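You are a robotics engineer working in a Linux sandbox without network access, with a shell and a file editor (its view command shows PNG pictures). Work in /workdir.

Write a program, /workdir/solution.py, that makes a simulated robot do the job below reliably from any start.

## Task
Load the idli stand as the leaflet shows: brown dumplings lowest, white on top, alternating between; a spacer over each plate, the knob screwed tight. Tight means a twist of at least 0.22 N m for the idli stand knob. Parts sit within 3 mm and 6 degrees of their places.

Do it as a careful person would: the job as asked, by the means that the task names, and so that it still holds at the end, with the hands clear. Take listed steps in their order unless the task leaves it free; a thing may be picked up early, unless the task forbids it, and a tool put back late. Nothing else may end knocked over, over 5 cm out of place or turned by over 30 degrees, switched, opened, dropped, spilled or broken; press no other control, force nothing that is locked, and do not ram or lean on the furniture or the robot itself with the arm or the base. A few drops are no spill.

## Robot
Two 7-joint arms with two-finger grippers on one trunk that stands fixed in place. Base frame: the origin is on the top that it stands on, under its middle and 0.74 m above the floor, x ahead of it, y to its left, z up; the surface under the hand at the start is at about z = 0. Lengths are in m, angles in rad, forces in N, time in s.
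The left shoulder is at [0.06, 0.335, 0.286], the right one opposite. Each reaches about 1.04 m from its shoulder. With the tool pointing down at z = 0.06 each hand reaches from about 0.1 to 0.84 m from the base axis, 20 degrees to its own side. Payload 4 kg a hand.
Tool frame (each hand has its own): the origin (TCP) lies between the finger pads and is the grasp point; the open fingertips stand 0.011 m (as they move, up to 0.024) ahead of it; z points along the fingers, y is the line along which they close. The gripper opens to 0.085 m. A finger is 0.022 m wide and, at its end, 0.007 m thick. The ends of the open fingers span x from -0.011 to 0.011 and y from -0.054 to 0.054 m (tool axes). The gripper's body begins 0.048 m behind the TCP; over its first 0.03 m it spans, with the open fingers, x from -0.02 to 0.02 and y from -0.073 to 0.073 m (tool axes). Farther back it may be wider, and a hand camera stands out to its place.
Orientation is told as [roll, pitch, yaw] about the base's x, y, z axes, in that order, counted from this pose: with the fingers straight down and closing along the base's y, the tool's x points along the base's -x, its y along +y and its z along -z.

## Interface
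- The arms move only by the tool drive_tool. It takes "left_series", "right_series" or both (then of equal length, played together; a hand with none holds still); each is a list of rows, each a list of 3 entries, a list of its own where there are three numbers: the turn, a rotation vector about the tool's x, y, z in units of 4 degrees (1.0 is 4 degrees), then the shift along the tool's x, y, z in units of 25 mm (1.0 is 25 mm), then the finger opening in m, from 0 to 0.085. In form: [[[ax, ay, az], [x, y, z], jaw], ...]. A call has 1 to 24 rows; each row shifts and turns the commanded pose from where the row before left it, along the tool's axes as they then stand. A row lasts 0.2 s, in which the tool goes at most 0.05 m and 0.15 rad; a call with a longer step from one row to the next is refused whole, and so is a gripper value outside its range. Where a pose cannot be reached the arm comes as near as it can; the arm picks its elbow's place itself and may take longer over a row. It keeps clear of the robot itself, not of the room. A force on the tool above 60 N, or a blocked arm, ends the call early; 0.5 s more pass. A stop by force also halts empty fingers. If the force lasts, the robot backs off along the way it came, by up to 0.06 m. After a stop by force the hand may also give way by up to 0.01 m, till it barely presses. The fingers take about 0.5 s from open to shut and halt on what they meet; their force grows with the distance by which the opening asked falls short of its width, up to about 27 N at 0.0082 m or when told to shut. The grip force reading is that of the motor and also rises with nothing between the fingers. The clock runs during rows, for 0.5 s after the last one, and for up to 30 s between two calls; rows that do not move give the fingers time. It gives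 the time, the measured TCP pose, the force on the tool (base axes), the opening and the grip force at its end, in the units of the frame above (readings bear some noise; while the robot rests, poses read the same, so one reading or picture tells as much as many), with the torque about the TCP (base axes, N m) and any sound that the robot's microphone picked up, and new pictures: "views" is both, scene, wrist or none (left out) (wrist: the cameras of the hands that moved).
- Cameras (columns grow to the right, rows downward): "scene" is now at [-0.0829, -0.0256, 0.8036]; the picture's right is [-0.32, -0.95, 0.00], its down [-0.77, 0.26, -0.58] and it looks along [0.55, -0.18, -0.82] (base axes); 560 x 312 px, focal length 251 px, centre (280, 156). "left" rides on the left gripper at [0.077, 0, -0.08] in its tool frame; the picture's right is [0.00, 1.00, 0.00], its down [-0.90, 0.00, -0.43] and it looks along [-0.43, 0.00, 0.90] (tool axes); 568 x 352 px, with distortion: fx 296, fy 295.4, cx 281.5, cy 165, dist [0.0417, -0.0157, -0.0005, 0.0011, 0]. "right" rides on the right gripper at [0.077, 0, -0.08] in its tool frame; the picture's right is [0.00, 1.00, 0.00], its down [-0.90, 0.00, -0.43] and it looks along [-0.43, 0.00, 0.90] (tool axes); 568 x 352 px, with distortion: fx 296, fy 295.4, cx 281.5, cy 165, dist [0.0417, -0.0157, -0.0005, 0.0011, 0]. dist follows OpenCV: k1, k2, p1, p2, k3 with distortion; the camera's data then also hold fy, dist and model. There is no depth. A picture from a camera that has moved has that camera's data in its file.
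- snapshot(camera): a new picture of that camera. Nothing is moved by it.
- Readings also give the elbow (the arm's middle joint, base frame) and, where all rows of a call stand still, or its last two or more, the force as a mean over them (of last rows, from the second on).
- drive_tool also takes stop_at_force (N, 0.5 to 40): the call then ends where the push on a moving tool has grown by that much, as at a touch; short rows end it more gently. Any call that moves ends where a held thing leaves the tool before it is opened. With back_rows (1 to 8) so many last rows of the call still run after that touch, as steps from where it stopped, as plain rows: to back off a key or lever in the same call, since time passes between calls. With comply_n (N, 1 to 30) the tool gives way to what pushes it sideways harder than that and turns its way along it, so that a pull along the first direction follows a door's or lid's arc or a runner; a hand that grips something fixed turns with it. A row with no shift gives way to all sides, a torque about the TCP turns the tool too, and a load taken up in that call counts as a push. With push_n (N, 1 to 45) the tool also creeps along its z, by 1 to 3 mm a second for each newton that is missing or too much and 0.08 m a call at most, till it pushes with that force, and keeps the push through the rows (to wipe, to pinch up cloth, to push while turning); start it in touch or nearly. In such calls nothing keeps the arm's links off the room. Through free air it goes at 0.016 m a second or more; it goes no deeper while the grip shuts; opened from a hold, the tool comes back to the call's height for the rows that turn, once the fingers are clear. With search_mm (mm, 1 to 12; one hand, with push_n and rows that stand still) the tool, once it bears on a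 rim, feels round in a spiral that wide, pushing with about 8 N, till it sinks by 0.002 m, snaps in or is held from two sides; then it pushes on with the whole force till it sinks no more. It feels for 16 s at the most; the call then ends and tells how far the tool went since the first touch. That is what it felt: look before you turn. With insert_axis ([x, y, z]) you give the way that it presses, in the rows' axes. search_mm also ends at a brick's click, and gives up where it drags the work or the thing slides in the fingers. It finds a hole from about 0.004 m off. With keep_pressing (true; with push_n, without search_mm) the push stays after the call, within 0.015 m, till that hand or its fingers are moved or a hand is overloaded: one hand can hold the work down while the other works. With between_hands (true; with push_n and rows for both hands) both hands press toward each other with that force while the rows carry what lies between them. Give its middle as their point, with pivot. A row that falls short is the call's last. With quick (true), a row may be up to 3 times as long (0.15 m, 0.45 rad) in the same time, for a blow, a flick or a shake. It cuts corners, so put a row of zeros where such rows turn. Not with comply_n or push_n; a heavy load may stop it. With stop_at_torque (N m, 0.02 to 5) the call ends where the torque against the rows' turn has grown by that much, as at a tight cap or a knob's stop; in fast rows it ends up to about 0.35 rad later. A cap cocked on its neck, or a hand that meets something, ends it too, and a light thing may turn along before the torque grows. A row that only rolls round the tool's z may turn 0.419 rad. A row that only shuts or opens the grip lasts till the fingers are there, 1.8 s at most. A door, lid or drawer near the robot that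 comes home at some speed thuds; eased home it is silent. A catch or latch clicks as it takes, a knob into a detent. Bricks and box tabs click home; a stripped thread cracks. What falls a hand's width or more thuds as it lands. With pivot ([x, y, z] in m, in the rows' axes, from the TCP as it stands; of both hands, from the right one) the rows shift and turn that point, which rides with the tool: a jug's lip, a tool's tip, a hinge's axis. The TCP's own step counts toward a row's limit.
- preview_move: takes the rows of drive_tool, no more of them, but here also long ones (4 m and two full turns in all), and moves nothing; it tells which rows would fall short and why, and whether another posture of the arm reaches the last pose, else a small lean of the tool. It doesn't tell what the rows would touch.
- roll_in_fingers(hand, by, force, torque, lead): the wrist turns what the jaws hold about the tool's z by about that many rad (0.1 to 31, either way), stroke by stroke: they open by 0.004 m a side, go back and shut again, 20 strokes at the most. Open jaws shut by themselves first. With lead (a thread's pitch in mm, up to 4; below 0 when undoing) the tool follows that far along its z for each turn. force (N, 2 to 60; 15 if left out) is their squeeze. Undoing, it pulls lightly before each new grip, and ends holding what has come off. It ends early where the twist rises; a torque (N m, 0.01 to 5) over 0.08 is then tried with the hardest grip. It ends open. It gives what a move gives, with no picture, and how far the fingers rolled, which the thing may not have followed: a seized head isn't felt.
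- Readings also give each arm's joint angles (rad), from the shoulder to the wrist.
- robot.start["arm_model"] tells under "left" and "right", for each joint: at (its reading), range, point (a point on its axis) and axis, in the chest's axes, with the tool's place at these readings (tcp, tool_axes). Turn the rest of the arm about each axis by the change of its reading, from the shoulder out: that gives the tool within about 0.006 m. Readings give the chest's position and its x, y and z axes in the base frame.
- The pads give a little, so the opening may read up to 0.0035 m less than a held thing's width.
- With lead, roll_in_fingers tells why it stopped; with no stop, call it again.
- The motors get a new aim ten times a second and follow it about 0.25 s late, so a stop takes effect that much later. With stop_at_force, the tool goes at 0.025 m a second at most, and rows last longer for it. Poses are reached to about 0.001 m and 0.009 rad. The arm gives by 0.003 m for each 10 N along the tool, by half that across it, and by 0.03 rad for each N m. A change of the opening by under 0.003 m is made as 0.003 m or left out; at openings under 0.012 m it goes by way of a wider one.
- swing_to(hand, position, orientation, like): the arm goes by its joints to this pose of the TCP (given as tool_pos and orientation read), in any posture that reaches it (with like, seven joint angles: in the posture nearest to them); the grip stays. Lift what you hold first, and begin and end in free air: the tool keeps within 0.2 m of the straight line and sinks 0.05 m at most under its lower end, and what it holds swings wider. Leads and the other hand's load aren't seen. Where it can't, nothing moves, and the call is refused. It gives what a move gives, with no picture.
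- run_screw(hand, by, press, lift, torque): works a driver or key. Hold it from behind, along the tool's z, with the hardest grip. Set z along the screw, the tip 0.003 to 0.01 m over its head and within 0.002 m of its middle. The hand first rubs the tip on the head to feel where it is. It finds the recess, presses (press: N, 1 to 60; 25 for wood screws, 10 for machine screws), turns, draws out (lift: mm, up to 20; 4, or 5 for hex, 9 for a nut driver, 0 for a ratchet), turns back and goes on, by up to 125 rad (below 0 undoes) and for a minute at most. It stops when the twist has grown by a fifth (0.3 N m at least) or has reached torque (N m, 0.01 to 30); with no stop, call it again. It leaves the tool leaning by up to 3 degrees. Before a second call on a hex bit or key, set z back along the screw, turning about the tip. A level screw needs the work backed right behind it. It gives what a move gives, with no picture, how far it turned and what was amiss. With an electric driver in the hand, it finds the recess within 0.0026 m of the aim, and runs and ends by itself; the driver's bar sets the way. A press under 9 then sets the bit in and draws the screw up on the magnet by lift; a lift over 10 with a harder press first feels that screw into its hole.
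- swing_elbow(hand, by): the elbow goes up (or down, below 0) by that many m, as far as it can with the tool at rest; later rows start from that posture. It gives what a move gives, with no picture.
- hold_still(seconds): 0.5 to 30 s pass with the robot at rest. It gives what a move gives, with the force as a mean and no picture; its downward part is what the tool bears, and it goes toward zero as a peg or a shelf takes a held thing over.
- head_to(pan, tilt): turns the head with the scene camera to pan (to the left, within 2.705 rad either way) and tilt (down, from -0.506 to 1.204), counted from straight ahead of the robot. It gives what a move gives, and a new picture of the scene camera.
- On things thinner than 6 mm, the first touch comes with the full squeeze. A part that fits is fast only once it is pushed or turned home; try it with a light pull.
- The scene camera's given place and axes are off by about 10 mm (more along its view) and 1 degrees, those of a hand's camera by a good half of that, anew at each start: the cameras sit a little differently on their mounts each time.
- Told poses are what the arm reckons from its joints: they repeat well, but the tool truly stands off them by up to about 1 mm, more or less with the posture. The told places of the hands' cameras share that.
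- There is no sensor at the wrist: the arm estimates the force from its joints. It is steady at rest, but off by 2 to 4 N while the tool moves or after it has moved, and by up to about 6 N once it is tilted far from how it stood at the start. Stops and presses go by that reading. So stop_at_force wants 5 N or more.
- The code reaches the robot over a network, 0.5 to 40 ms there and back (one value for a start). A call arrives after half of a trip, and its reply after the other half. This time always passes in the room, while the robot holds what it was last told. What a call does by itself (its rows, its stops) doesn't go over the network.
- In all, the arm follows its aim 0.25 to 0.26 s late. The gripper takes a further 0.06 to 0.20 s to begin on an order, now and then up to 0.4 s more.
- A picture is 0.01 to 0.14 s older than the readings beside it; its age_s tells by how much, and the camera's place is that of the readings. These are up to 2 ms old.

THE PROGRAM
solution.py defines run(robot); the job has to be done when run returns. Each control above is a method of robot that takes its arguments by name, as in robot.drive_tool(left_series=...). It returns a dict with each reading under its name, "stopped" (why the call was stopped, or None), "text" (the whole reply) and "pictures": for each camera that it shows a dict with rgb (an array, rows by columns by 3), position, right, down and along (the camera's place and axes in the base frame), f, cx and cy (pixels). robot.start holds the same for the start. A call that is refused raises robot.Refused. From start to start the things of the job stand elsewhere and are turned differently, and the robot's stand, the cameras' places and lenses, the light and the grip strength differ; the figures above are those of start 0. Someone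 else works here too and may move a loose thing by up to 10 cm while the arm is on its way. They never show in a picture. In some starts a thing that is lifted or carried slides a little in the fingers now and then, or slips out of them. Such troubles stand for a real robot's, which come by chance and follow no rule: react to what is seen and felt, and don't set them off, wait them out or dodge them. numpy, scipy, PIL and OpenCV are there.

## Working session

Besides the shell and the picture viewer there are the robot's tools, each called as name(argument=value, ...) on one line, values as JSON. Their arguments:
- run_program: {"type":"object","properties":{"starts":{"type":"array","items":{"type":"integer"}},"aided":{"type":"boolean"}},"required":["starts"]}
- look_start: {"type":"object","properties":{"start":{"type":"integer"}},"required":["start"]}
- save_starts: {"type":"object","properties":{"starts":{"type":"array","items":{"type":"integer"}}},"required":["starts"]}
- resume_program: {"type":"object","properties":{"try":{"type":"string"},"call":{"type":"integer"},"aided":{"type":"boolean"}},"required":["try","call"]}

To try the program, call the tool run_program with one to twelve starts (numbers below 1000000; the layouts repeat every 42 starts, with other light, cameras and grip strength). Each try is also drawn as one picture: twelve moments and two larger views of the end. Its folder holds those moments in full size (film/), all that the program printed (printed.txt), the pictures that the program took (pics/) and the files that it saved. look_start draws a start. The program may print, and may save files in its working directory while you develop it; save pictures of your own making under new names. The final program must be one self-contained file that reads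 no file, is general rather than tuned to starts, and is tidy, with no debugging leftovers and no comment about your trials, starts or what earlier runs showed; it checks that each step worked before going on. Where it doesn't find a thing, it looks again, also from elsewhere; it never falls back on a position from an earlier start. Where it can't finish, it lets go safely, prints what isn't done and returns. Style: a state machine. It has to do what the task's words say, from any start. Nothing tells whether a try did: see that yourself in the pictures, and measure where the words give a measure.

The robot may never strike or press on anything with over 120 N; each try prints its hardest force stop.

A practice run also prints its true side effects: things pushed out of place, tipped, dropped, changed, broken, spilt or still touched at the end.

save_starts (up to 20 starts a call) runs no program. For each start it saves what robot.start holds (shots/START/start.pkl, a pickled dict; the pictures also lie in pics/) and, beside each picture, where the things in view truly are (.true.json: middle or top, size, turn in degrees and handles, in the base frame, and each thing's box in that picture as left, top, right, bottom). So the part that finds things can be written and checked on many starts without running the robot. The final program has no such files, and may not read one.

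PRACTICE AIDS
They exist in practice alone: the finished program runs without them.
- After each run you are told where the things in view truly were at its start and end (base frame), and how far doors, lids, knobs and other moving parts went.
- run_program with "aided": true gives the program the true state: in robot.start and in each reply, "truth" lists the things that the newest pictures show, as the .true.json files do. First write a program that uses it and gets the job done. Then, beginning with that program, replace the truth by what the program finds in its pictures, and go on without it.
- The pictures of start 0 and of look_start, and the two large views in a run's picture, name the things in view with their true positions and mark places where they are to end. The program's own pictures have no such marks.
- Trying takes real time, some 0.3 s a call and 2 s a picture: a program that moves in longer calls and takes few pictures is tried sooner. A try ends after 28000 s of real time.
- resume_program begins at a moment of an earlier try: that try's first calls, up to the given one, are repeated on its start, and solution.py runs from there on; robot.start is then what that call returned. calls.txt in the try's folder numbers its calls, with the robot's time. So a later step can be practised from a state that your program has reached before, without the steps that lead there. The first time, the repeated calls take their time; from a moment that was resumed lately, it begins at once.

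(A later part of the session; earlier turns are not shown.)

```bash
cd /workdir; cat src/h_world.py src/k_rig.py
```

```text
# ---------------------------------------------------------------- what stands where

HEADINGS = np.arange(36) * 10 * DEG
TRUNK = [(0.0, 0.0, 0.065, 0.03), (0.0, 0.0, 0.060, 0.72), (0.03, 0.0, 0.045, 0.35)]
HEAD = [(-0.05, 0.0, 0.80, 0.13)]
CAMERA = np.array([0.077, 0.0, -0.08])
BETWEEN_FINGERS = turn(1, -21 * DEG) @ UP       # lines of sight in the tool frame
PAST_PLATE = [turn(1, -9 * DEG) @ turn(0, side * 30 * DEG) @ UP for side in (-1, 1)]
SUPPLY = {PLATE: 3, SPACER: 3, KNOB: 1, BROWN: 6, WHITE: 6}


def opposite(side):
    return SIDES[1 - SIDES.index(side)]


@dataclass
class Transfer:
    """One way to take a part and put it somewhere else."""
    cost: float
    side: str
    lean: float
    part: Thing
    goal: Thing
    pick_heading: float
    pick_joints: np.ndarray
    place_joints: np.ndarray


class World:
    """The program's picture of the table, and the planning that rests on it."""

    def __init__(self, arms):
        self.arms = arms
        self.table = self.leaflet = self.tray = self.stand = None
        self.loose = []         # parts that lie about
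        self.stack = []         # parts that are on the stand
        self.parked = {}        # side: joint angles at which that arm waits

    def things(self):
        return self.loose + self.stack + ([self.stand] if self.stand else [])

    def top(self):
        """The highest plate on the stand, or the bare stand."""
        return ([self.stand] + [part for part in self.stack if part.kind is PLATE])[-1]

    def lacking(self, kind):
        return SUPPLY[kind] - sum(part.kind is kind for part in self.loose + self.stack)

    def on_stand(self, part):
        return part.kind is not STAND and part.at[2] > 0.015

    def floor(self, point):
        """The height of what a loose part would stand on at a point."""
        return TRAY_FLOOR if point is not None and self.tray and self.tray.inset(point) > 0 else 0.0

    # ------------------------------------------------------------ keeping up to date

    def follow_stand(self, view, new_plate=None):
        """Finds the stand, its top plate or one just put on, and moves the stack along; returns the sighting."""
        top = new_plate or self.top()
        if top is None:
            sighting = next((s for s in spot(view, STAND, lambda _: 0.0) if self.table.inset(s.thing.at) > 0), None)
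            self.stand = sighting and sighting.thing
            return sighting
        sighting = find_near(view, top, STACKED if top.kind is PLATE else STANDING, lambda s: in_place(s, top),
                             [part for part in self.loose if part.kind is PLATE and not self.on_stand(part)])
        if sighting is None:
            return None
        if view.trusted and sighting.shown > 0.5 or gap(sighting.thing.at, top.at) > 0.012:
            spin = turn(2, sighting.thing.yaw - top.yaw if sighting.holes and not new_plate else 0.0)
            old, new = at_height(top.at, 0), at_height(sighting.thing.at, 0)
            for part in self.stack + [self.stand]:
                part.at, part.axes = new + spin @ (part.at - old), spin @ part.axes
        return sighting

    def observe(self, view):
        """Brings everything up to date with a picture taken by an empty hand."""
        x, y = self.leaflet.size / 2 + 0.004
        view.cover(self.leaflet.world([(a, b, z) for a in np.linspace(-x, x, 9) for b, z in (
            (-y, 0), (y, 0), (LEAFLET_LEAN / 2 - y, LEAFLET_HEIGHT / 2), (LEAFLET_LEAN - y, LEAFLET_HEIGHT))]))
        sighting = self.follow_stand(view)
        if self.stand:
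            cover_rod(view, self.stand)
            if sighting and self.top().kind is PLATE:
                self.find_strays(view)
            for part in self.stack + [self.stand]:
                view.cover(part.place(part.skin(24)))
        for part in [part for part in self.loose if not self.on_stand(part) and view.shows(view.project(part.middle))]:
            sighting = fit(view, part, reach=0.005 if view.trusted else 0.012)
            if not confirmed(sighting):
                if plainly_shows(view, part):
                    self.loose.remove(part)
            elif view.trusted and sighting.shown > 0.55:
                part.at, part.axes = sighting.thing.at, sighting.thing.axes
        for kind, count in SUPPLY.items():
            if sum(part.kind is kind for part in self.stack) < count:
                self.loose += [s.thing for s in spot(view, kind, self.floor) if self.is_new(s.thing)]

    def is_new(self, part):
        """Whether a part that was seen is none of the known ones, and lies where a part can lie."""
        return (self.table.inset(part.at) > 0 and gap(part.at, (0, 0)) > 0.085
                and all(gap(part.at, other.at) > (0.024 if other.kind is part.kind else 0.012) for other in self.loose))

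    def find_strays(self, view):
        """Notes the dumplings that have fallen onto the top plate."""
        top = self.top()
        for kind in DUMPLINGS:
            if self.lacking(kind) > 0:
                for sighting in spot(view, kind, lambda _: top.at[2] + WELL_FLOOR):
                    part = sighting.thing
                    if gap(part.at, top.at) < PLATE.radius and self.is_new(part) and all(
                            gap(part.at, other.at) > 0.02 or other.at[2] < top.at[2] for other in self.stack):
                        self.loose.append(part)

    # ------------------------------------------------------------ obstacles

    def obstacles(self, other_arm=None, without=()):
        """Everything but the given things; `other_arm` is the (side, joints) of the resting arm."""
        found = Obstacles()
        found.posts += TRUNK
        found.balls += HEAD
        shoulders = self.table.local([arm.shoulder for arm in self.arms.values()])
        for normal, edge in (((0, 1, 0), self.table.size[1] / 2 - 0.01), ((1, 0, 0), self.table.size[0] / 2 + 0.02),
                             ((-1, 0, 0), self.table.size[0] / 2 + 0.02)):
            wall = np.multiply(normal, max(edge, (shoulders @ normal).max() + 0.11))
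            found.add_solid(self.table, [(np.negative(normal), wall)], 0.0)
        found.add_box(self.leaflet, LEAFLET_HEIGHT, 0.006 if self.stand else 0.025, LEAFLET_LEAN)
        if self.stand is None:
            found.add_box(self.table, ROD_TOP, 0.0)
        if self.tray:
            found.add_box(self.tray, TRAY_FLOOR, 0.0)
            for axis in (0, 1):
                for sign in (-1, 1):
                    size, middle = self.tray.size.copy(), np.zeros(3)
                    size[axis], middle[axis] = 0.008, sign * (size[axis] / 2 - 0.004)
                    found.add_box(Patch(self.tray.world(middle), self.tray.heading, size), TRAY_RIM, 0.0)
        for thing in self.things():
            if thing not in without:
                found.posts += thing.posts()
        if other_arm:
            arm = self.arms[other_arm[0]]
            found.posts += own_column(arm)
            position, axes, elbow, wrist = arm.forward(other_arm[1])
            coarse = np.array([(0.01, 0, z, 0.085) for z in (-0.04, -0.11, -0.18, -0.25)])
            found.balls += list(np.vstack([arm.link_balls(elbow, wrist), carried(coarse, position, axes)])
                                + [0, 0, 0, 0.02])
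        return found

    def around(self, side, without=()):
        """The obstacles for one arm while the other one is parked."""
        other = opposite(side)
        return self.obstacles((other, self.parked[other]), without)

    def choose_parking(self):
        """Folds each arm high over its base, turned as far outward as the walls allow."""
        obstacles = self.obstacles()
        for side, arm in self.arms.items():
            outward = np.sign(arm.shoulder[1]) * np.arange(-0.3, 1.21, 0.1)
            joints = np.array([(pan, lift, 0, 1.55 - lift, 0, 1.6, 0)
                               for pan in outward for lift in (-0.15, 0.05, -0.35)]) * arm.sign
            room = arm_clearance(arm, obstacles, joints, hand_balls(0.085))
            away = joints[:, 0] * arm.sign[0] * np.sign(arm.shoulder[1])
            self.parked[side] = joints[np.argmax(np.minimum(room, 0.08) + 0.02 * away - 0.01 * joints[:, 1])]

    def free_spots(self, part):
        """Places on the table with room round them for this part, the nearest first."""
        points = level_grid(part.at, 0.48, 0.03).reshape(-1, 3)
        radius = part.kind.radius + 0.05
        obstacles = self.obstacles(without=[part])
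        obstacles.posts += [post for arm in self.arms.values() for post in own_column(arm)]
        obstacles.posts.append((*self.stand.at[:2], PLATE.radius + 0.06, ROD_TOP))
        rims = points[:, None] + np.vstack([ring(radius - 0.01, 0.012, 16), ring(radius / 2, 0.012, 8)])
        free = obstacles.clearance(np.concatenate([rims, np.full(rims.shape[:2] + (1,), 0.01)], -1)) > 0
        points = points[free & (self.table.inset(points) > radius + 0.03)]
        return points[np.argsort(np.linalg.norm(points - part.at, axis=1))]

    # ------------------------------------------------------------ planning

    def viewpoints(self, side, point, distance, leans, sight=BETWEEN_FINGERS, balls=None):
        """(cost, joints) of the postures from which a hand's camera has a point on a given line of sight."""
        options, obstacles = [], self.around(side)
        for lean in np.multiply(leans, DEG):
            axes = tool_axes(HEADINGS, lean)
            positions = point - axes @ (CAMERA + distance * sight)
            rated = postures(self.arms[side], obstacles, positions[:, None], axes,
                             hand_balls(0.085) if balls is None else balls, room=0.025)
            slant = np.arccos(np.clip(-UP @ axes[0] @ sight, -1, 1))
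            options += [(cost + 2 * slant, joints) for cost, joints
                        in zip(rated.cost.ravel(), rated.joints.reshape(-1, 7)) if np.isfinite(cost)]
        return options

    def hover(self, part):
        """How far above its place a part is brought before it goes straight down."""
        return max(ROD_TOP + 0.025 - part.at[2], 0.07) if self.on_stand(part) else 0.09

    def approaches(self, side, part, lean, headings, obstacles):
        """Rates the straight ways down to the grip on a part."""
        grips = part.at + grip_offset(part.kind, headings, lean)
        rises = np.linspace(0, self.hover(part), 5)[:, None] * UP
        return postures(self.arms[side], obstacles, grips[:, None] + rises, tool_axes(headings, lean),
                        hand_balls(part.kind.clear))

    def keyed(self, goal):
        """Whether it matters how the part is turned at this goal."""
        return goal.kind is PLATE and self.on_stand(goal) and goal.at[2] > COLLAR_TOP + TIER / 2

    def can_build_at(self, point, ease=4.0):
        """Whether a hand could stand plumb over a stand at this point, to screw the knob on."""
        knob = Thing(KNOB, at_height(point, ROD_TOP))
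        free = all(gap(point, part.at) > STAND.radius + part.kind.radius + 0.004 for part in self.loose)
        return (free and self.tray.inset(point) < -STAND.radius - 0.006 or gap(point, self.stand.at) < 0.001) and min(
            self.approaches(side, knob, 0.0, HEADINGS[::3], self.around(side, [self.stand])).cost.min()
            for side in SIDES) < ease

    def stays_in_reach(self, part):
        """Whether a part could still be taken with all plates on the stand."""
        if gap(part.at, self.stand.at) > 0.17:
            return True
        for side in SIDES:
            obstacles = self.around(side, [part])
            obstacles.posts.append((*self.stand.at[:2], PLATE.radius, ROD_TOP - 0.015))
            for lean in np.multiply(part.kind.leans[:1 if part.kind is KNOB else 4], DEG):
                if self.approaches(side, part, lean, HEADINGS, obstacles).cost.min() < 3:
                    return True
        return False

    def transfers(self, part, goal, joints):
        """The ways to bring a part to a goal, the best first; `joints` is how the arms stand."""
        options = []
        shift = goal.yaw - part.yaw if self.keyed(goal) else 0.0
        leans = (0,) if part.kind is KNOB and self.on_stand(goal) else part.kind.leans
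        for side in SIDES:
            obstacles = self.around(side, [part])
            for rank, lean in enumerate(np.multiply(leans, DEG)):
                if options and 0.25 * rank > min(option.cost for option in options):
                    break
                pick = self.approaches(side, part, lean, HEADINGS, obstacles)
                if not np.isfinite(pick.cost).any():
                    continue
                place = self.approaches(side, goal, lean, HEADINGS + shift, obstacles)
                first, second = pick.joints.reshape(-1, 7), place.joints.reshape(-1, 7)
                total = (0.25 * rank + pick.cost.reshape(-1, 1) + place.cost.reshape(1, -1)
                         + 0.1 * travel_cost(first, joints[side])[:, None]
                         + 0.3 * travel_cost(first[:, None], second[None]))
                total = np.nan_to_num(total, nan=np.inf, posinf=np.inf)
                steps = np.arange(len(first)) // 2
                if self.keyed(goal):
                    total[(steps[:, None] - steps) % (len(HEADINGS) // 4) != 0] = np.inf
                for i in np.argsort(total.min(1))[:3]:
                    j = total[i].argmin()
                    if np.isfinite(total[i, j]):
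                        options.append(Transfer(total[i, j], side, lean, part, goal,
                                                HEADINGS[steps[i]], first[i], second[j]))
        return sorted(options, key=lambda option: option.cost)


def cover_rod(view, stand):
    view.cover(stand.place(np.vstack([ring(ROD_RADIUS + 0.001, z, 12) for z in (COLLAR_TOP, ROD_TOP)])))


def plainly_shows(view, part):
    """Whether a picture would have to show the part if it were there."""
    return (view.scale_at(part.middle) > 650 and (view.origin - part.middle) @ UP > gap(view.origin, part.at)
            and view.shows(view.project(part.place(1.15 * part.skin(12)))).mean() > (0.7 if part.kind is PLATE else 0.9))


# ---------------------------------------------------------------- moving and looking

ARM_GIVE = 0.0003           # m that the arm gives along the tool for each N


class Trouble(Exception):
    """A step did not go as planned; the state machine looks again and tries anew."""


def finger_hulls(opening):
    """Corner points, in the tool frame, of convex pieces that cover the fingers in a picture."""
    tip, half = fingertip(opening), opening / 2
    pad = [(x, half + y, tip - z) for x in (-0.0115, 0.0115) for y in (-0.0005, 0.008) for z in (-0.0005, 0.04)]
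    link = [(x, y, z) for x in (-0.015, 0.015) for y, z in (
        (half + 0.002, tip - 0.022), (half + 0.016, tip - 0.018), (0.075, -0.055), (half + 0.002, -0.06))]
    return [np.array(piece) * (1, side, 1) for piece in (pad, link) for side in (-1, 1)]


class Hand:
    """One arm with its gripper and camera."""

    def __init__(self, rig, side):
        self.rig, self.side = rig, side
        self.arm = Arm(rig.robot.start, side)
        self.mount = None       # the correction of the camera's told pose, once measured
        self.load = None        # the part that it holds, in the tool frame
        self.opening = 0.085
        self.aim = self.pose

    def reading(self, name):
        return np.array(self.rig.state[f"{self.side}_{name}"], float)

    @property
    def pose(self):
        return self.reading("tool_pos"), axes_from_angles(self.reading("orientation"))

    @property
    def joints(self):
        return self.reading("joint angles")

    @property
    def width(self):
        return float(self.reading("width"))

    @property
    def held(self):
        """The part that it holds, in the base frame."""
        return self.load.carried_to(*self.pose)

    def feels_load(self):
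        """Whether the fingers press on something."""
        return self.width > 0.005 and self.reading("grasp_force") > (0.8 if self.load.kind in DUMPLINGS else 10)

    def balls(self):
        return np.vstack([hand_balls(self.width)] + ([self.load.balls()] if self.load else []))

    def play(self, rows, **options):
        """Drives rows of (turn, shift) in tool axes; returns why they were stopped, or None."""
        series = [[np.divide(spin, 4 * DEG).tolist(), np.divide(shift, 0.025).tolist(), self.opening]
                  for spin, shift in rows]
        stopped = None
        while series and not stopped:
            stopped = self.rig.call("drive_tool", **{f"{self.side}_series": series[:24]}, **options)["stopped"]
            series = series[24:]
        if stopped and self.load and "left the tool" in stopped:
            self.aim = self.pose
            raise Trouble(f"the {self.load.kind.name} slipped")
        return stopped

    def move(self, position, axes=None, step=0.025, **options):
        """Goes straight to a pose. Returns why the move was stopped, or None."""
        start, start_axes = self.aim
        axes = start_axes if axes is None else axes
        spin = rotation_vector(start_axes.T @ axes)
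        count = max(1, int(np.ceil(max(np.linalg.norm(position - start) / step, np.linalg.norm(spin) / 0.1))))
        stopped = self.play([(spin / count, (position - start) / count @ start_axes @ rotation(spin * i / count))
                             for i in range(count)], **options)
        there = np.linalg.norm(self.pose[0] - position) < 0.004 and not stopped
        self.aim = (np.array(position), axes) if there else self.pose
        return stopped

    def rise(self, height, **options):
        return self.move(self.aim[0] + height * UP, **options)

    def reach(self, target, axes=None, point=np.zeros(3), within=0.0006, **options):
        """Brings a point of the tool frame to a target, and corrects what the readings show to be left."""
        axes = self.aim[1] if axes is None else axes
        stopped = self.move(target - axes @ point, axes, **options)
        for _ in range(3):
            error = target - self.pose[0] - self.pose[1] @ point
            if stopped or np.linalg.norm(error) > 0.006:
                raise Trouble(f"the {self.side} hand did not get there ({stopped or 'it fell short'})")
            if np.abs(error).max() < within:
                break
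            stopped = self.move(self.aim[0] + 0.8 * error)

    def grip(self, opening):
        self.opening = float(opening)
        self.play([(np.zeros(3), np.zeros(3))] * 2)

    def roll(self, angle, step=0.4, **options):
        """Turns about the tool's z. With push_n the push is built up first."""
        count = int(np.ceil(abs(angle) / step))
        still = [(np.zeros(3), np.zeros(3))] * (4 if "push_n" in options else 0)
        stopped = self.play(still + [(angle / count * UP, np.zeros(3)) for _ in range(count)], **options)
        position, axes = self.pose
        self.aim = (position + ARM_GIVE * options["push_n"] * axes[:, 2] if still else self.aim[0]), axes
        return stopped

    def roll_left(self, direction):
        """How far the wrist can still roll that way (+1 or -1) about the tool's z."""
        ends = np.sort(self.arm.limits[6] * self.arm.sign[6] * direction)
        return ends[1] - 0.15 - self.joints[6] * self.arm.sign[6] * direction

    def press_down(self, force, **options):
        self.play([(np.zeros(3), np.zeros(3))] * 4, push_n=force, insert_axis=(-UP @ self.pose[1]).tolist(), **options)
        self.aim = self.pose[0] - ARM_GIVE * force * UP, self.aim[1]

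    def swing(self, joints):
        position, axes = self.arm.forward(joints)[:2]
        reply = self.rig.call("swing_to", hand=self.side, position=position.tolist(),
                              orientation=angles_from_axes(axes).tolist(), like=joints.tolist())
        self.aim = position, axes
        if reply["stopped"] or np.linalg.norm(self.pose[0] - position) > 0.008:
            self.aim = self.pose
            raise Trouble(f"the {self.side} arm's swing was stopped ({reply['stopped']})")

    def look(self):
        view = View(self.rig.robot.snapshot(camera=self.side)["pictures"][self.side], self.mount)
        return self.rig.masked(view, self)


class Rig:
    """The robot: its two hands, its head and its latest readings."""

    def __init__(self, robot):
        self.robot = robot
        self.state = robot.start
        self.hands = {side: Hand(self, side) for side in SIDES}

    def call(self, name, **arguments):
        try:
            self.state = getattr(self.robot, name)(**arguments)
        except self.robot.Refused as refusal:
            raise Trouble(f"{name} was refused ({refusal})") from None
        return self.state

    def masked(self, view, carrier=None):
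        """Marks where the robot itself shows in a picture taken by a hand or by the head."""
        view.hide(np.array([(x, y, z, 0.7 * radius) for x, y, radius, top in TRUNK[1:]
                            for z in np.arange(0.02, top, 0.04)] + [(0, 0, 0.01, 0.06)]))
        for hand in self.hands.values():
            view.hide(np.array([(*hand.arm.shoulder[:2], z, 0.05) for z in np.arange(0.02, 0.32, 0.04)]))
            if hand is not carrier:
                view.hide(hand.arm.balls(hand.joints, hand_balls(hand.width)))
        if carrier:
            position, axes = carrier.pose
            for piece in finger_hulls(carrier.width):
                view.cover(position + piece @ axes.T)
        return view

    def look_from_head(self, pan, tilt):
        return self.masked(View(self.call("head_to", pan=pan, tilt=tilt)["pictures"]["scene"]))
```

```bash
cd /workdir; cat src/b_arm.py src/d_view.py src/g_plan.py; cat dev/w.py dev/lg.py dev/lk.py dev/xb.py
```

```text
# ---------------------------------------------------------------- arm and hand model

def fingertip(opening):
    """How far the fingertips stand ahead of the TCP at this opening."""
    return np.sqrt(0.057 ** 2 - (opening / 2 - 0.006) ** 2) - 0.033


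def hand_balls(opening):
    """The gripper, its camera and the wrist as balls (x, y, z, radius) in the tool frame."""
    tip, half = fingertip(opening), opening / 2
    balls = []
    for s in (-1, 1):
        balls += [(x, s * (half + 0.0035), tip - back, 0.0037)
                  for x in (-0.008, 0, 0.008) for back in (0.003, 0.013, 0.023)]
        balls += [(0, s * (half + 0.011), tip - 0.036, 0.013),
                  (0, s * (half + 0.020), tip - 0.054, 0.016),
                  (0, s * (0.040 + 0.35 * half), -0.050, 0.016),
                  (0, s * 0.053, -0.070, 0.019),
                  (0, s * 0.020, -0.066, 0.022),
                  (0, s * 0.025, -0.090, 0.022),
                  (0.047, s * 0.026, -0.154, 0.026)]
    balls += [(*point, 0.016) for point in ring(0.023, -0.111, 8)]
    balls += [(0.079, 0, -0.100, 0.021), (0.055, 0, -0.115, 0.015), (0.047, 0, -0.154, 0.026),
              (-0.040, 0, -0.094, 0.019), (-0.040, 0, -0.113, 0.019),
              (0, 0, -0.135, 0.040), (0, 0, -0.170, 0.044), (0, 0, -0.215, 0.048),
              (0, 0, -0.262, 0.055), (0, 0, -0.310, 0.065)]
    return np.array(balls)


def carried(balls, position, axes):
    """Balls given in a frame, for many poses of that frame: (poses, balls, 4)."""
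    centres = position[..., None, :] + balls[:, :3] @ np.swapaxes(axes, -1, -2)
    return np.concatenate([centres, np.broadcast_to(balls[:, 3:], centres.shape[:-1] + (1,))], -1)


class Arm:
    """Closed-form kinematics of one arm; the third joint is the free parameter."""

    def __init__(self, start, side):
        model = start["arm_model"][side]
        points = np.array(model["point"] + [model["tcp"]], float)
        axes = np.array(model["axis"], float)
        tool = np.array(model["tool_axes"], float).T
        for i in reversed(range(7)):
            back = rotation(-model["at"][i] * axes[i] / np.linalg.norm(axes[i]))
            points[i + 1:] = (points[i + 1:] - points[i]) @ back.T + points[i]
            axes[i + 1:] = axes[i + 1:] @ back.T
            tool = back @ tool
        points += start["chest position"]
        self.side = side
        self.sign = np.sign([axes[i, 1 if i % 2 else 2] for i in range(7)])
        self.limits = np.array(model["range"], float)
        self.tool = turn(2, np.arctan2(tool[1, 0], tool[0, 0]))
        self.shoulder = at_height(points[0], points[1, 2])
        self.offsets = points[2, 1] - points[0, 1], points[4, 1] - points[2, 1]
        self.upper, self.fore, self.hand = np.diff(points[[1, 3, 5, 7], 2])

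    def forward(self, joints):
        """TCP, tool axes, elbow and wrist for joint angles (..., 7)."""
        c = np.moveaxis(np.asarray(joints) * self.sign, -1, 0)
        axes = turn(2, c[0])
        elbow = self.shoulder + axes[..., 1] * self.offsets[0]
        axes = axes @ turn(1, c[1]) @ turn(2, c[2])
        elbow = elbow + axes[..., 2] * self.upper
        wrist = elbow + axes[..., 1] * self.offsets[1]
        axes = axes @ turn(1, c[3]) @ turn(2, c[4])
        wrist = wrist + axes[..., 2] * self.fore
        axes = axes @ turn(1, c[5]) @ turn(2, c[6]) @ self.tool
        return wrist + axes[..., 2] * self.hand, axes, elbow, wrist

    def inverse(self, position, axes, twist, flip):
        """Joint angles (nan out of reach) for a pose, a twist of the upper arm and a wrist branch."""
        reach = position - axes[..., 2] * self.hand - self.shoulder
        near, far = self.offsets
        a, b = 2 * self.upper * self.fore, 2 * near * self.fore * np.sin(twist)
        rest = ((reach ** 2).sum(-1) - self.upper ** 2 - self.fore ** 2 - near ** 2 - far ** 2
                - 2 * near * far * np.cos(twist))
        with np.errstate(invalid="ignore"):
            bend = np.arctan2(b, a) + np.arccos(rest / np.hypot(a, b))
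            out = self.fore * np.sin(bend)
            aside = out * np.sin(twist) + far * np.cos(twist) + near
            ahead = np.sqrt(reach[..., 0] ** 2 + reach[..., 1] ** 2 - aside ** 2)
        pan = wrap(np.arctan2(reach[..., 1], reach[..., 0]) - np.arctan2(aside, ahead))
        lift = np.arctan2(ahead, reach[..., 2]) - np.arctan2(
            out * np.cos(twist) - far * np.sin(twist), self.upper + self.fore * np.cos(bend))
        forearm = turn(2, pan) @ turn(1, lift) @ turn(2, twist) @ turn(1, bend)
        m = np.swapaxes(forearm, -1, -2) @ axes @ self.tool.T
        wrist = (np.arctan2(flip * m[..., 1, 2], flip * m[..., 0, 2]),
                 flip * np.arccos(np.clip(m[..., 2, 2], -1, 1)),
                 np.arctan2(flip * m[..., 2, 1], -flip * m[..., 2, 0]))
        return np.stack(np.broadcast_arrays(pan, lift, twist, bend, *wrist), -1) * self.sign

    def slack(self, joints):
        """Distance of the tightest joint from its end."""
        room = np.minimum(joints - self.limits[:, 0], self.limits[:, 1] - joints).min(-1)
        return np.nan_to_num(room, nan=-1.0)

    def link_balls(self, elbow, wrist):
        """The upper arm (first five) and the forearm as balls."""
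        share = np.linspace(0.2, 1, 5)[:, None]
        upper = self.shoulder + share * (elbow[..., None, :] - self.shoulder)
        fore = elbow[..., None, :] + share * (wrist - elbow)[..., None, :]
        centres = np.concatenate([upper, fore], -2)
        return np.concatenate([centres, np.full(centres.shape[:-1] + (1,), 0.065)], -1)

    def balls(self, joints, hand):
        position, axes, elbow, wrist = self.forward(joints)
        return np.concatenate([self.link_balls(elbow, wrist), carried(hand, position, axes)], -2)


# ---------------------------------------------------------------- pictures

class View:
    """One picture with its camera. `mount` corrects the camera's told pose (turn, shift)."""

    def __init__(self, picture, mount=None):
        self.picture = picture
        self.rgb = np.ascontiguousarray(picture["rgb"])
        self.size = np.array(self.rgb.shape[1::-1])
        self.focal = np.array([picture["f"], picture.get("fy") or picture["f"]], float)
        self.centre = np.array([picture["cx"], picture["cy"]], float)
        self.dist = np.zeros(5) if picture.get("dist") is None else np.array(picture["dist"], float)
        self.hidden = np.zeros(self.rgb.shape[:2], np.uint8)
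        smooth = cv2.GaussianBlur(self.rgb.astype(np.float32), (0, 0), 0.7)
        self.colour = smooth @ np.array([(1 / 3, 1 / 3, 1 / 3), (1.2, -1.2, 0), (0, 0.8, -0.8)], np.float32).T
        red, green, blue = cv2.split(np.log(smooth + 6))
        self.light = (red + green + blue) / 3
        self.redness = red - green
        self.warmth = red - blue
        self.yellowness = 2 * green - red - blue
        self.trusted = mount is not None
        self.remount(mount if self.trusted else np.zeros(6))

    def remount(self, mount):
        told = np.array([self.picture[key] for key in ("right", "down", "along")], float).T
        self.axes = told @ rotation(mount[:3])
        self.origin = np.array(self.picture["position"], float) + told @ mount[3:]

    def project(self, points):
        """Pixels of points (..., 3); far outside the picture for what the lens cannot see."""
        local = (np.asarray(points, float) - self.origin) @ self.axes
        depth = np.maximum(local[..., 2], 1e-4)
        x, y = local[..., 0] / depth, local[..., 1] / depth
        k1, k2, p1, p2, k3 = self.dist
        r2 = np.minimum(x * x + y * y, 2.0)
        scale = 1 + r2 * (k1 + r2 * (k2 + r2 * k3))
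        xc, yc = np.clip(x, -2, 2), np.clip(y, -2, 2)
        u = x * scale + 2 * p1 * xc * yc + p2 * (r2 + 2 * xc * xc)
        v = y * scale + 2 * p2 * xc * yc + p1 * (r2 + 2 * yc * yc)
        return np.clip(np.stack([u, v], -1) * self.focal + self.centre, -3e3, 3e3)

    def rays(self, pixels):
        matrix = np.array([[self.focal[0], 0, self.centre[0]], [0, self.focal[1], self.centre[1]], [0, 0, 1]])
        ideal = cv2.undistortPoints(np.array(pixels, float).reshape(-1, 1, 2), matrix, self.dist)[:, 0]
        return np.c_[ideal, np.ones(len(ideal))] @ self.axes.T

    def onto(self, pixels, z):
        """Where these pixels' rays meet the level plane at height z."""
        rays = self.rays(pixels)
        return self.origin + rays * ((z - self.origin[2]) / np.minimum(rays[:, 2], -1e-3))[:, None]

    def scale_at(self, point):
        """Pixels per metre at a point."""
        return self.focal[0] / max(float((point - self.origin) @ self.axes[:, 2]), 1e-3)

    def sample(self, image, pixels):
        """Interpolated values of an image of this view at pixels (..., 2)."""
        pixels = np.asarray(pixels, np.float32)
        grid = pixels.reshape(-1, pixels.shape[-2] if pixels.ndim > 1 else 1, 2)
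        values = cv2.remap(image, grid, None, cv2.INTER_LINEAR, borderMode=cv2.BORDER_REPLICATE)
        return values.reshape(pixels.shape[:-1] + image.shape[2:])

    def shows(self, pixels):
        """Which pixels are inside the picture and not covered by the robot."""
        inside = ((pixels >= 1) & (pixels <= self.size - 2)).all(-1)
        return inside & (self.sample(self.hidden, pixels) == 0)

    def cover(self, points):
        """Marks what a convex body with these corners covers."""
        ahead = points[(points - self.origin) @ self.axes[:, 2] > 0.01]
        if len(ahead) > 2:
            cv2.fillConvexPoly(self.hidden, cv2.convexHull(self.project(ahead).round().astype(np.int32)), 255)

    def hide(self, balls):
        """Marks what these balls cover."""
        for ball in balls:
            sight = ball[:3] - self.origin
            distance = np.linalg.norm(sight)
            if distance > 1.2 * ball[3] and sight @ self.axes[:, 2] > 0.2 * distance:
                across = np.linalg.svd(sight[None])[2][1:]
                self.cover(ball[:3] + ring(ball[3], 0, 16)[:, :2] @ across)


# ---------------------------------------------------------------- obstacles and planning

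class Obstacles:
    """The table's top, upright cylinders, convex solids and balls."""

    def __init__(self):
        self.posts, self.solids, self.balls = [], [], []

    def add_solid(self, patch, faces, margin):
        """A convex solid from (outward normal, point on the face) pairs in a patch's frame."""
        normals = np.array([np.divide(n, np.linalg.norm(n)) for n, _ in faces]) @ turn(2, patch.heading).T
        points = patch.world([point for _, point in faces])
        self.solids.append((normals, (normals * points).sum(1) + margin))

    def add_box(self, patch, top, margin, lean=0.0):
        """A box on a patch; its face on the -y side leans back by `lean` over its height."""
        x, y = patch.size / 2
        self.add_solid(patch, [((1, 0, 0), (x, 0, 0)), ((-1, 0, 0), (-x, 0, 0)), ((0, 1, 0), (0, y, 0)),
                               ((0, -top, lean), (0, -y, 0)), ((0, 0, 1), (0, 0, top))], margin)

    def clearance(self, balls, posts=()):
        """The least distance of any of the balls (..., n, 4) from the obstacles and further posts."""
        balls = np.asarray(balls, np.float32)
        x, y, z = balls[..., 0], balls[..., 1], balls[..., 2]
        least = z.copy()
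        for px, py, radius, top in np.array(self.posts + list(posts), np.float32).reshape(-1, 4):
            aside, above = np.hypot(x - px, y - py) - radius, z - top
            outside = np.hypot(np.maximum(aside, 0), np.maximum(above, 0))
            least = np.minimum(least, outside + np.minimum(np.maximum(aside, above), 0))
        for normals, offsets in self.solids:
            least = np.minimum(least, np.max([balls[..., :3] @ n - d for n, d in zip(normals, offsets)], 0))
        for bx, by, bz, radius in np.array(self.balls, np.float32).reshape(-1, 4):
            least = np.minimum(least, np.sqrt((x - bx) ** 2 + (y - by) ** 2 + (z - bz) ** 2) - radius)
        return np.nan_to_num((least - balls[..., 3]).min(-1), nan=-1.0)


def own_column(arm):
    """The arm's fixed lower part, which its hand has to keep off."""
    return [(*arm.shoulder[:2], 0.060, 0.20), (*arm.shoulder[:2], 0.066, arm.shoulder[2] + 0.06)]


def arm_clearance(arm, obstacles, joints, hand):
    position, axes, elbow, wrist = arm.forward(joints)
    return np.minimum(obstacles.clearance(arm.link_balls(elbow, wrist)),
                      obstacles.clearance(carried(hand, position, axes), own_column(arm)))


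@dataclass
class Postures:
    """For each of some tool paths and each wrist branch, the best way for an arm to follow it."""
    cost: np.ndarray        # (paths, 2); inf where there is none
    joints: np.ndarray      # (paths, 2, 7) at the last point of the path


def postures(arm, obstacles, points, axes, hand, room=0.002):
    """Rates straight tool paths, given as points (paths, n, 3) with fixed tool axes (paths, 3, 3)."""
    twists, flips = np.array([0, 0.35, -0.35, 0.7, -0.7, 1.1, -1.1]), np.array([1, -1])
    joints = arm.inverse(points[:, None, None], axes[:, None, None, None],
                         twists[:, None], flips[:, None, None])
    slack = arm.slack(joints).min(-1)
    with np.errstate(invalid="ignore"):
        jump = np.abs(np.diff(joints, axis=-2)).max((-1, -2), initial=0)
        fine = (slack > 0.1) & (jump < 0.8)
    cost = np.full(fine.shape, np.inf)
    paths = np.flatnonzero(fine.any((1, 2)))
    if len(paths):
        spare = np.full(len(points), -1.0)
        spare[paths] = obstacles.clearance(carried(hand, points[paths], axes[paths, None]),
                                           own_column(arm)).min(-1)
        fine &= (spare > room)[:, None, None]
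        path, _, twist = np.nonzero(fine)
        good = joints[fine]
        links = obstacles.clearance(arm.link_balls(*arm.forward(good)[2:])).min(-1, initial=1)

        def short(value, enough):
            return np.maximum(0, 1 - value / enough) ** 2

        cost[fine] = np.where(links < 0.005, np.inf, (
            3 * short(slack[fine], 0.5) + 3 * short(good[..., 3].min(-1), 0.8)
            + 2 * short(np.abs(good[..., 5]).min(-1), 0.45) + 3 * short(spare[path], 0.015)
            + 2 * short(links, 0.06) + 0.4 * twists[twist] ** 2 + 0.5 * jump[fine]))
    best = cost.argmin(-1)[..., None]
    return Postures(np.take_along_axis(cost, best, -1)[..., 0],
                    np.take_along_axis(joints[..., -1, :], best[..., None], -2)[..., 0, :])


def travel_cost(a, b):
    """A measure for the swing between two sets of joint angles."""
    return np.sqrt((((a - b) * [1.5, 1.5, 1.2, 1.0, 0.7, 0.7, 0.4]) ** 2).sum(-1))


def joint_line(a, b, step=0.035):
    return np.linspace(a, b, 2 + int(travel_cost(a, b) / step))


def route(arm, obstacles, start, goal, hand, upright=None):
    """Joint angles to swing through from start to goal, or None.

    With `upright`, a direction in the tool frame, that direction is kept pointing roughly up.
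    """
    ends = arm_clearance(arm, obstacles, np.array([start, goal]), hand)

    def passable(joints, tilt):
        need = np.minimum(0.022, np.minimum(ends[0] - 0.002 + 0.04 * travel_cost(joints, start),
                                            ends[1] - 0.002 + 0.04 * travel_cost(joints, goal)))
        fine = arm_clearance(arm, obstacles, joints, hand) > need
        return fine if upright is None else fine & ((arm.forward(joints)[1] @ upright)[:, 2] > np.cos(tilt))

    def raised(joints):
        position, axes = arm.forward(joints)[:2]
        inward = np.r_[(arm.shoulder - position)[:2], 0]
        shifts = np.array([rise * UP + share * inward for rise in (0.06, 0.13, 0.22) for share in (0, 0.2, -0.2)])
        return arm.inverse(position + shifts, axes, joints[2] * arm.sign[2], np.sign(joints[5]))

    random = np.random.default_rng(0)
    for tilt, count, spread in ((20 * DEG, 150, 0.25), (45 * DEG, 300, 0.5), (np.pi, 500, 0.9)):
        between = start + random.random((count, 1)) * (goal - start) + random.normal(0, spread, (count, 7))
        nodes = np.vstack([raised(start), raised(goal), between])
        nodes = nodes[arm.slack(nodes) > 0.1]
        nodes = np.vstack([start, goal, nodes[passable(nodes, tilt)][:70]])
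        lengths = travel_cost(nodes[:, None], nodes[None]) + 0.3
        checked = set()
        for _ in range(250):
            distance, before = dijkstra(lengths, indices=1, return_predecessors=True)
            if not np.isfinite(distance[0]):
                break
            path = [0]
            while path[-1] != 1:
                path.append(before[path[-1]])
            for a, b in zip(path, path[1:]):
                if (a, b) not in checked and not passable(joint_line(nodes[a], nodes[b])[1:], tilt).all():
                    lengths[a, b] = lengths[b, a] = np.inf
                    break
                checked.add((a, b))
            else:
                return [stop for a, b in zip(path, path[1:]) for stop in short_swings(arm, nodes[a], nodes[b])]
    return None


def short_swings(arm, a, b):
    """Splits a swing until the tool stays close to the straight line in each part."""
    path = arm.forward(np.linspace(a, b, 11))[0]
    stray = np.linalg.norm(path - np.linspace(path[0], path[-1], 11), axis=1).max()
    sag = min(path[0, 2], path[-1, 2]) - path[:, 2].min()
    if stray < 0.11 and sag < 0.03 and np.abs(a - b).max() < 2.6:
        return [b]
    return short_swings(arm, a, (a + b) / 2) + short_swings(arm, (a + b) / 2, b)

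import pickle as _pk, time as _tm, traceback as _tb
_KINDS={'idli stand foot':STAND,'idli plate':PLATE,'brass spacer':SPACER,'ragi dumpling':BROWN,'rice dumpling':WHITE}
def _thing(t):
    k=_KINDS[t['name']]; th=Thing(k,at_height(t['centre'],0 if k is STAND else t['centre'][2]-k.height/2),turn(2,np.radians(t['yaw']))); th.raw=t; return th
def run(robot):
    np.set_printoptions(precision=1,suppress=True,linewidth=200)
    log=open('log.txt','w',buffering=1); looks=[]; G={'truth':[],'state':'','calls':0}; t0=_tm.time()
    def L(*a): print(*a,file=log)
    def mm(v): return (np.asarray(v)*1e3).round(1)
    def err(th):
        c=[t for t in G['truth'] if t.kind is th.kind]
        if not c: return 'n/a'
        t=min(c,key=lambda t:np.linalg.norm(t.at-th.at))
        return f"{mm(th.at-t.at)}"+(f" yaw{wrap(th.yaw-t.yaw,np.pi/2)/DEG:.1f}" if th.kind is PLATE else '')+f" tilt{th.tilt/DEG:.0f}/{t.raw['tilt']}"
    class R:
        Refused=robot.Refused; start=robot.start
        def __getattr__(s,name):
            def f(**kw):
                r=getattr(robot,name)(**kw); G['calls']+=1
                if r.get('truth') is not None: G['truth']=[_thing(t) for t in r['truth'] if t['name'] in _KINDS]; G['raw']=r['truth']
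                x=[l[:100] for l in r.get('text','').split('\n') if 'heard' in l or 'went since' in l]
                if name=='swing_to' and np.linalg.norm(np.array(r[kw['hand']+'_tool_pos'])-kw['position'])>0.004: L('     swing off',G['calls'],mm(np.array(r[kw['hand']+'_tool_pos'])-kw['position']),np.round(kw['like'],2).tolist(),r[kw['hand']+'_joint angles'],r['text'][:150])
                if r.get('stopped') or x:
                    h=job.hand; L('     *',G['calls'],name,(r.get('stopped') or '')[:75],x or '',mm(r[h.side+'_tool_pos']),'F',r[h.side+'_ft_force'],'Tz',r[h.side+'_wrist_torque'][2],'w',r[h.side+'_width'],r[h.side+'_grasp_force'])
                return r
            return f
    job=Job(R()); W=job.world
    _look=Hand.look
    def look(h):
        v=_look(h); looks.append(dict(pic=v.picture,pose=h.pose,width=h.width,side=h.side,mount=h.mount,truth=G.get('raw'),state=G['state'],done=job.done,hidden=cv2.imencode('.png',v.hidden)[1],
            load=h.load and (h.load.kind.name,h.load.at.copy(),h.load.axes.copy()),things=[(t.kind.name,t.at.copy(),t.axes.copy(),t in W.stack) for t in W.things()]))
        looks[-1]['pic']=dict(v.picture,rgb=cv2.imencode('.png',v.rgb)[1]); return v
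    Hand.look=look
    _cl=Job.check_load
    def cl(s,v):
        a=s.hand.held; ok=_cl(s,v); L('   load',len(looks)-1,ok,'before',err(a),'after',err(s.hand.held),'w',s.hand.width,s.hand.reading('grasp_force')); return ok
    Job.check_load=cl
    _cal=globals()['calibrate']
    def cal(v,s):
        m,sc=_cal(v,s); L('   mount',(m[:3]/DEG).round(2).tolist(),mm(m[3:]),'scatter %.2f'%sc,[len(x.holes) for x in s]); return m,sc
    globals()['calibrate']=cal
    _th=Job.take_hold
    def th(h,k):
        if job.plan and G['state']=='pick': L('   part err',err(job.plan.part))
        _th(h,k); L('   hold',h.width,h.reading('grasp_force'))
    Job.take_hold=staticmethod(th)
    def wrapstate(name):
        f=getattr(job,name)
        def g():
            G['state']=name; n=len(looks); c=G['calls']
            try: r=f()
            except Trouble as e: L(f'{name} [{c}] looks {n}-{len(looks)-1} TROUBLE {e}',[(t.kind.name,mm(t.at).tolist(),t.raw['tilt']) for t in G['truth'] if t.raw['tilt']>2]); raise
            p=job.plan; x=''
            if name=='choose' and p: x=f'#{job.done} {p.part.kind.name} {p.side} lean {p.lean/DEG:.0f} cost {p.cost:.1f} from {mm(p.part.at)} to {mm(p.goal.at)} -> {r.name}'
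            if name in('aim','carry') and W.stand: x='top err '+err(W.top())
            if name=='thread': x='plate/spacer '+str(mm(job.hand.pose[0]))
            if name=='check':
                t=W.stack[-1]; x='goal-truth '+err(t)+' top '+err(W.top())
            if name=='survey': x=f'table {mm(W.table.centre)} {W.table.heading/DEG:.0f} leaflet {mm(W.leaflet.centre)} tray {mm(W.tray.centre)} {W.tray.heading/DEG:.0f}'
            if name=='search': x=f'lacking {[W.lacking(k) for k in SUPPLY]}'
            if x or name not in('pick','set_down'): L(f'{name} [{c}] looks {n}-{len(looks)-1} t{job.rig.state["t"]:.0f} r{_tm.time()-t0:.0f}',x)
            return r
        setattr(job,name,g)
    for st in State:
        if st is not State.END: wrapstate(st.name.lower())
    try: job.run()
    except Exception: print(_tb.format_exc()[-900:]); L(_tb.format_exc())
    finally: _pk.dump(looks,open('looks.pkl','wb'))
    print('tilted',[(t.kind.name,mm(t.at).tolist(),t.raw['tilt']) for t in G['truth'] if t.raw['tilt']>2])
    print('done',job.done,'troubles',job.troubles,'real',round(_tm.time()-t0))
import sys,glob,re
# lg.py RUNDIRPREFIX [before] [from] [to]
f=glob.glob(f'/workdir/runs/{sys.argv[1]}*/log.txt')[0]; n=int(sys.argv[2]) if len(sys.argv)>2 else 2
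lo=int(sys.argv[3]) if len(sys.argv)>3 else 0; hi=int(sys.argv[4]) if len(sys.argv)>4 else 10**9
L=[l.rstrip() for l in open(f) if not l.startswith('recover')]
keep=set(); call=0; calls=[]
for i,l in enumerate(L):
    m=re.search(r'^\w+ \[(\d+)\]|\* (\d+)',l)
    if m: call=int(m.group(1) or m.group(2))
    calls.append(call)
    if 'TROUBLE' in l or n>50: keep|=set(range(max(i-n,0) if n<50 else i,i+1))
last=-1
for i in sorted(keep):
    if not lo<=calls[i]<=hi: continue
    l=L[i].replace('drive_tool stopped in ','').replace('the force on the tool changed by as much as','force').replace('the held thing left the tool; the commanded','LEFT').replace(' hand)',')').replace(' dumpling','').replace('tilt0/0','')
    l=re.sub(r' +',' ',re.sub(r' t\d+ r\d+','',l)).replace('looks ','L')
    if i!=last+1: print('..')
    print(l[:170]); last=i
import pickle, sys, glob
sys.path.insert(0,'/workdir/dev')
from core import *
from mont import mont
np.set_printoptions(precision=1,suppress=True,linewidth=200)
KINDS={k.name:k for k in (PLATE,SPACER,KNOB,BROWN,WHITE,STAND)}
TK={'idli stand foot':STAND,'idli plate':PLATE,'brass spacer':SPACER,'ragi dumpling':BROWN,'rice dumpling':WHITE}
def mm(v): return (np.asarray(v)*1e3).round(1)
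def looks(run):
    if isinstance(run,str): return pickle.load(open(glob.glob(f"/workdir/runs/{run}*/looks.pkl")[0],"rb"))
    return pickle.load(open(glob.glob(f'/workdir/runs/{run:03d}_*/looks.pkl')[0],'rb'))
def view(l):
    v=View(dict(l['pic'],rgb=cv2.imdecode(l['pic']['rgb'],-1)),l['mount']); v.hidden=cv2.imdecode(l['hidden'],-1); return v
def things(l): return [Thing(KINDS[n],a,x) for n,a,x,s in l['things']]
def held(l): return l['load'] and Thing(KINDS[l['load'][0]],*l['load'][1:]).carried_to(*l['pose'])
def truth(l):
    out=[]
    for t in l['truth'] or []:
        if t['name'] in TK:
            k=TK[t['name']]; th=Thing(k,at_height(t['centre'],0 if k is STAND else t['centre'][2]-k.height/2),turn(2,np.radians(t['yaw']))); th.raw=t; out.append(th)
    return out
def draw(v,ths,scale=2,col=(255,0,0),img=None,dim=True):
    if img is None:
        img=v.rgb.copy()
        if dim: img[v.hidden>0]=(img[v.hidden>0]*0.75).astype(np.uint8)
        img=cv2.resize(img,None,fx=scale,fy=scale,interpolation=cv2.INTER_CUBIC)
    for t in ths:
        if t is None: continue
        p,n=outline(v,t)
        for q in (v.project(t.place(p))+0.5)*scale-0.5: cv2.circle(img,tuple(np.round(q).astype(int).tolist()),1,col,-1)
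        if t.kind is PLATE:
            for q in (v.project(t.place(STEAM_HOLES))+0.5)*scale-0.5: cv2.circle(img,tuple(np.round(q).astype(int).tolist()),5,col,1)
    return img
def show(ls,idx,out='/workdir/dev/m1.png',cols=2,scale=1.4,marks=True):
    ims=[]
    for i in idx:
        l=ls[i]; v=view(l)
        im=draw(v,(things(l)+[held(l)]) if marks else [],scale,dim=marks)
        cv2.putText(im,f"{i} {l['state']} #{l['done']}",(5,18),0,0.6,(0,0,255),2); ims.append(im)
    while len(ims)%cols: ims.append(np.zeros_like(ims[0]))
    cv2.imwrite(out,np.vstack([np.hstack(ims[i:i+cols]) for i in range(0,len(ims),cols)])[...,::-1])
def desc(s):
    return s and f"{s.thing.kind.name} at {mm(s.thing.at)} yaw {s.thing.yaw/DEG:.1f} tilt {s.thing.tilt/DEG:.1f} shown {s.shown:.2f} sup {s.support:.2f} holes {len(s.holes)} in {[round(x,2) for x in s.inside.values()]} dl {s.contrast('light'):.2f} dw {s.contrast('warmth'):.2f}"
if __name__=='__main__':
    ls=looks(int(sys.argv[1]) if sys.argv[1].isdigit() else sys.argv[1]); idx=[int(a) for a in sys.argv[2:] if a.isdigit()]
    show(ls,idx,cols=min(len(idx),2 if len(idx)<5 else 3),scale=1.4 if len(idx)<5 else 1,marks='raw' not in sys.argv)
_KINDS={'idli stand foot':STAND,'idli plate':PLATE,'brass spacer':SPACER,'ragi dumpling':BROWN,'rice dumpling':WHITE}
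def _thing(t):
    k=_KINDS[t['name']]; th=Thing(k,at_height(t['centre'],0 if k is STAND else t['centre'][2]-k.height/2),turn(2,np.radians(t['yaw']))); th.raw=t; return th
def mm(v): return (np.asarray(v)*1e3).round(1)
def truth_of(robot):
    return [_thing(t) for t in robot.snapshot(camera='scene')['truth'] if t['name'] in _KINDS]
def setup(robot):
    np.set_printoptions(precision=1,suppress=True,linewidth=200)
    job=Job(robot); job.survey(); W=job.world
    T=truth_of(robot); W.loose=[t for t in T if t.kind is not STAND]+[p for p in W.loose if all(gap(p.at,t.at)>0.03 for t in T)]
    W.stand=next((t for t in T if t.kind is STAND),W.stand)
    return job,W
def over(job,part,side,leans=(0,10,-10,20)):
    W=job.world
    for lean in np.multiply(leans,DEG):
        r=W.approaches(side,part,lean,HEADINGS,W.around(side,[part]))
        c=np.nan_to_num(r.cost+0.2*travel_cost(r.joints,job.rig.hands[side].joints),nan=np.inf)
        if c.min()<6:
            i,k=np.unravel_index(c.argmin(),c.shape); job.travel(side,r.joints[i,k]); return part.at+grip_offset(part.kind,HEADINGS[i],lean)
```

```bash
cd /workdir; python3 dev/lg.py 029_start3 2 | head -150
```

```text
..
 * 68 row 2 (right): force [280.8 191.4 190.5] F [-1.9, -2.7, 0.5] Tz -0.12 w 0.0219 33.1
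 * 72 row 2 (right): force [280.8 191.4 190.4] F [-2.5, -3.3, 0.4] Tz -0.2 w 0.0219 34.0
thread [49] L16-15 TROUBLE the plate does not go down the rod []
..
choose [90] L20-19 #1 spacer right lean 40 cost 1.7 from [137. 168.5 0. ] to [272.1 196.5 48. ] -> PICK
 part err [39. 84.7 0. ] 
pick [90] L20-20 TROUBLE the fingers did not shut on the spacer []
choose [99] L21-20 #1 spacer right lean 40 cost 1.7 from [137. 168.7 0. ] to [272.1 196.5 48. ] -> PICK
pick [99] L21-21 TROUBLE the spacer is not where it was []
..
 load 29 True before [ 0.3 -0.6 -0.1] after [ 0.2 -0.2 -0.4] w 0.0336 0.9
carry [145] L29-29 top err [ 0. 1.3 -0. ] yaw0.6 
check [156] L30-30 TROUBLE brown of tier 1 has to be set right []
choose [160] L31-30 #2 brown right lean 10 cost 3.9 from [293.8 231.3 24. ] to [299. 233.3 24. ] -> PICK
pick [160] L31-31 TROUBLE the way down to the brown has to be planned anew []
..
carry [175] L33-33 top err [ 0.5 0. -0. ] yaw0.6 
 * 180 row 3 (right): LEFT [300.9 231. 61.3] F [-1.6, -2.5, -0.5] Tz 0.06 w 0.0336 0.7
set_down [177] L34-33 TROUBLE the brown slipped []
 load 34 False before [-8.2 1.4 1.6] tilt0/2 after [-8.2 1.4 1.6] tilt0/2 w 0.0336 0.7
check [184] L35-35 TROUBLE brown of tier 1 has to be set right []
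..
 hold 0.0324 16.6
 * 197 row 2 (right): LEFT [312.4 230.9 83.7] F [0.2, -1.2, 1.8] Tz -0.27 w 0.0327 0.0
pick [188] L36-36 TROUBLE the brown slipped []
..
 hold 0.0336 1.6
 * 335 row 6 (right): LEFT [ 415.7 -131.7 129.7] F [-0.5, -1.8, -1.0] Tz -0.21 w 0.0333 0.0
pick [326] L61-61 TROUBLE the brown slipped []
 load 62 True before [ 8.3 8.5 89.3] after [10.4 10.8 90.3] w 0.0333 0.0
 load 63 False before [-32.2 12.6 163.2] after [-32.2 12.6 163.2] w 0.0327 0.0
carry [337] L63-63 TROUBLE the brown does not sit in the fingers as it did []
 load 64 False before [-32.2 12.6 163.2] after [-32.2 12.6 163.2] w 0.0327 0.0
check [343] L65-67 TROUBLE brown of tier 2 is not seen in its place []
..
calibrate [367] L76-82
choose [388] L83-82 #8 brown left lean 30 cost 4.1 from [391.8 542.6 0. ] to [268.8 241.5 68. ] -> PICK
pick [388] L83-83 TROUBLE the brown is not where it was []
..
 hold 0.0324 7.5
 * 431 row 2 (right): LEFT [338.7 -0.1 62. ] F [-2.0, -1.5, -0.5] Tz -0.11 w 0.0333 0.0
pick [422] L91-91 TROUBLE the white slipped []
..
left_wrist_torque: [-0.23, 0.
 * 447 swing_to stopped (right): LEFT pose is n [276.7 -71.9 131.7] F [-0.5, -2.6, -1.2] Tz -0.03 w 0.0321 0.1
carry [446] L94-93 TROUBLE the right arm's swing was stopped (stopped (right): LEFT pose is now the measured one) []
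..
carry [460] L96-96 top err [ 0.7 -0.5 0. ] yaw0.2 
 * 464 row 5 (right): LEFT [226.7 191.9 119.2] F [-0.7, -1.4, -0.2] Tz 0.14 w 0.0324 0.0
set_down [463] L97-96 TROUBLE the white slipped []
..
carry [487] L101-101 top err [0.4 0.5 0. ] yaw-0.2 
 * 490 row 5 (right): LEFT [277.7 148.7 121.8] F [0.0, -1.2, -0.4] Tz 0.06 w 0.0324 0.1
set_down [489] L102-101 TROUBLE the brown slipped []
 load 102 True before [ 1.7 2.3 14. ] after [ 2.1 2.5 14.4] w 0.0324 0.1
 load 103 False before [ 3.2 2.6 118. ] after [ 3.2 2.6 118. ] w 0.0321 0.1
carry [492] L103-103 TROUBLE the brown does not sit in the fingers as it did []
 load 104 False before [ 3.2 2.6 118. ] after [ 3.2 2.6 118. ] w 0.0321 0.1
check [498] L105-105 TROUBLE brown of tier 2 has to be set right []
..
 * 583 row 2 (left): force w [277.9 200.1 191.4] F [3.0, 0.8, 0.4] Tz -0.27 w 0.0219 33.8
 * 587 row 2 (left): force w [277.9 200.3 191.4] F [3.3, 2.1, -0.1] Tz -0.23 w 0.0219 34.1
thread [564] L116-115 TROUBLE the plate does not go down the rod []
..
 * 617 row 3 (left): force w [278.3 200.4 191.4] F [3.1, 3.6, 1.0] Tz -0.04 w 0.0219 33.6
 * 621 row 3 (left): force w [278.3 200.6 191.5] F [2.8, 2.7, 1.0] Tz -0.01 w 0.0219 34.1
thread [598] L119-118 TROUBLE the plate does not go down the rod []
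..
 hold 0.0324 7.6
 * 733 row 2 (left): LEFT p [ 351.4 -202.2 61.5] F [1.3, 1.8, -0.9] Tz -0.29 w 0.0333 0.0
pick [721] L135-135 TROUBLE the white slipped []
..
 hold 0.0336 0.8
 * 748 row 3 (right): LEFT [ 420.3 -200.6 77.4] F [-2.4, -4.1, -1.6] Tz -0.15 w 0.0324 0.1
pick [737] L137-137 TROUBLE the white slipped []
..
 hold 0.0357 33.6
 * 894 row 9 (left): the torque grew by the amount asked; the comm [274.4 196.9 188.9] F [-0.1, 0.7, 1.2] Tz 0.01 w 0.0357 33.7
screw [828] L150-149 TROUBLE the left hand did not get there (it fell short) []
```

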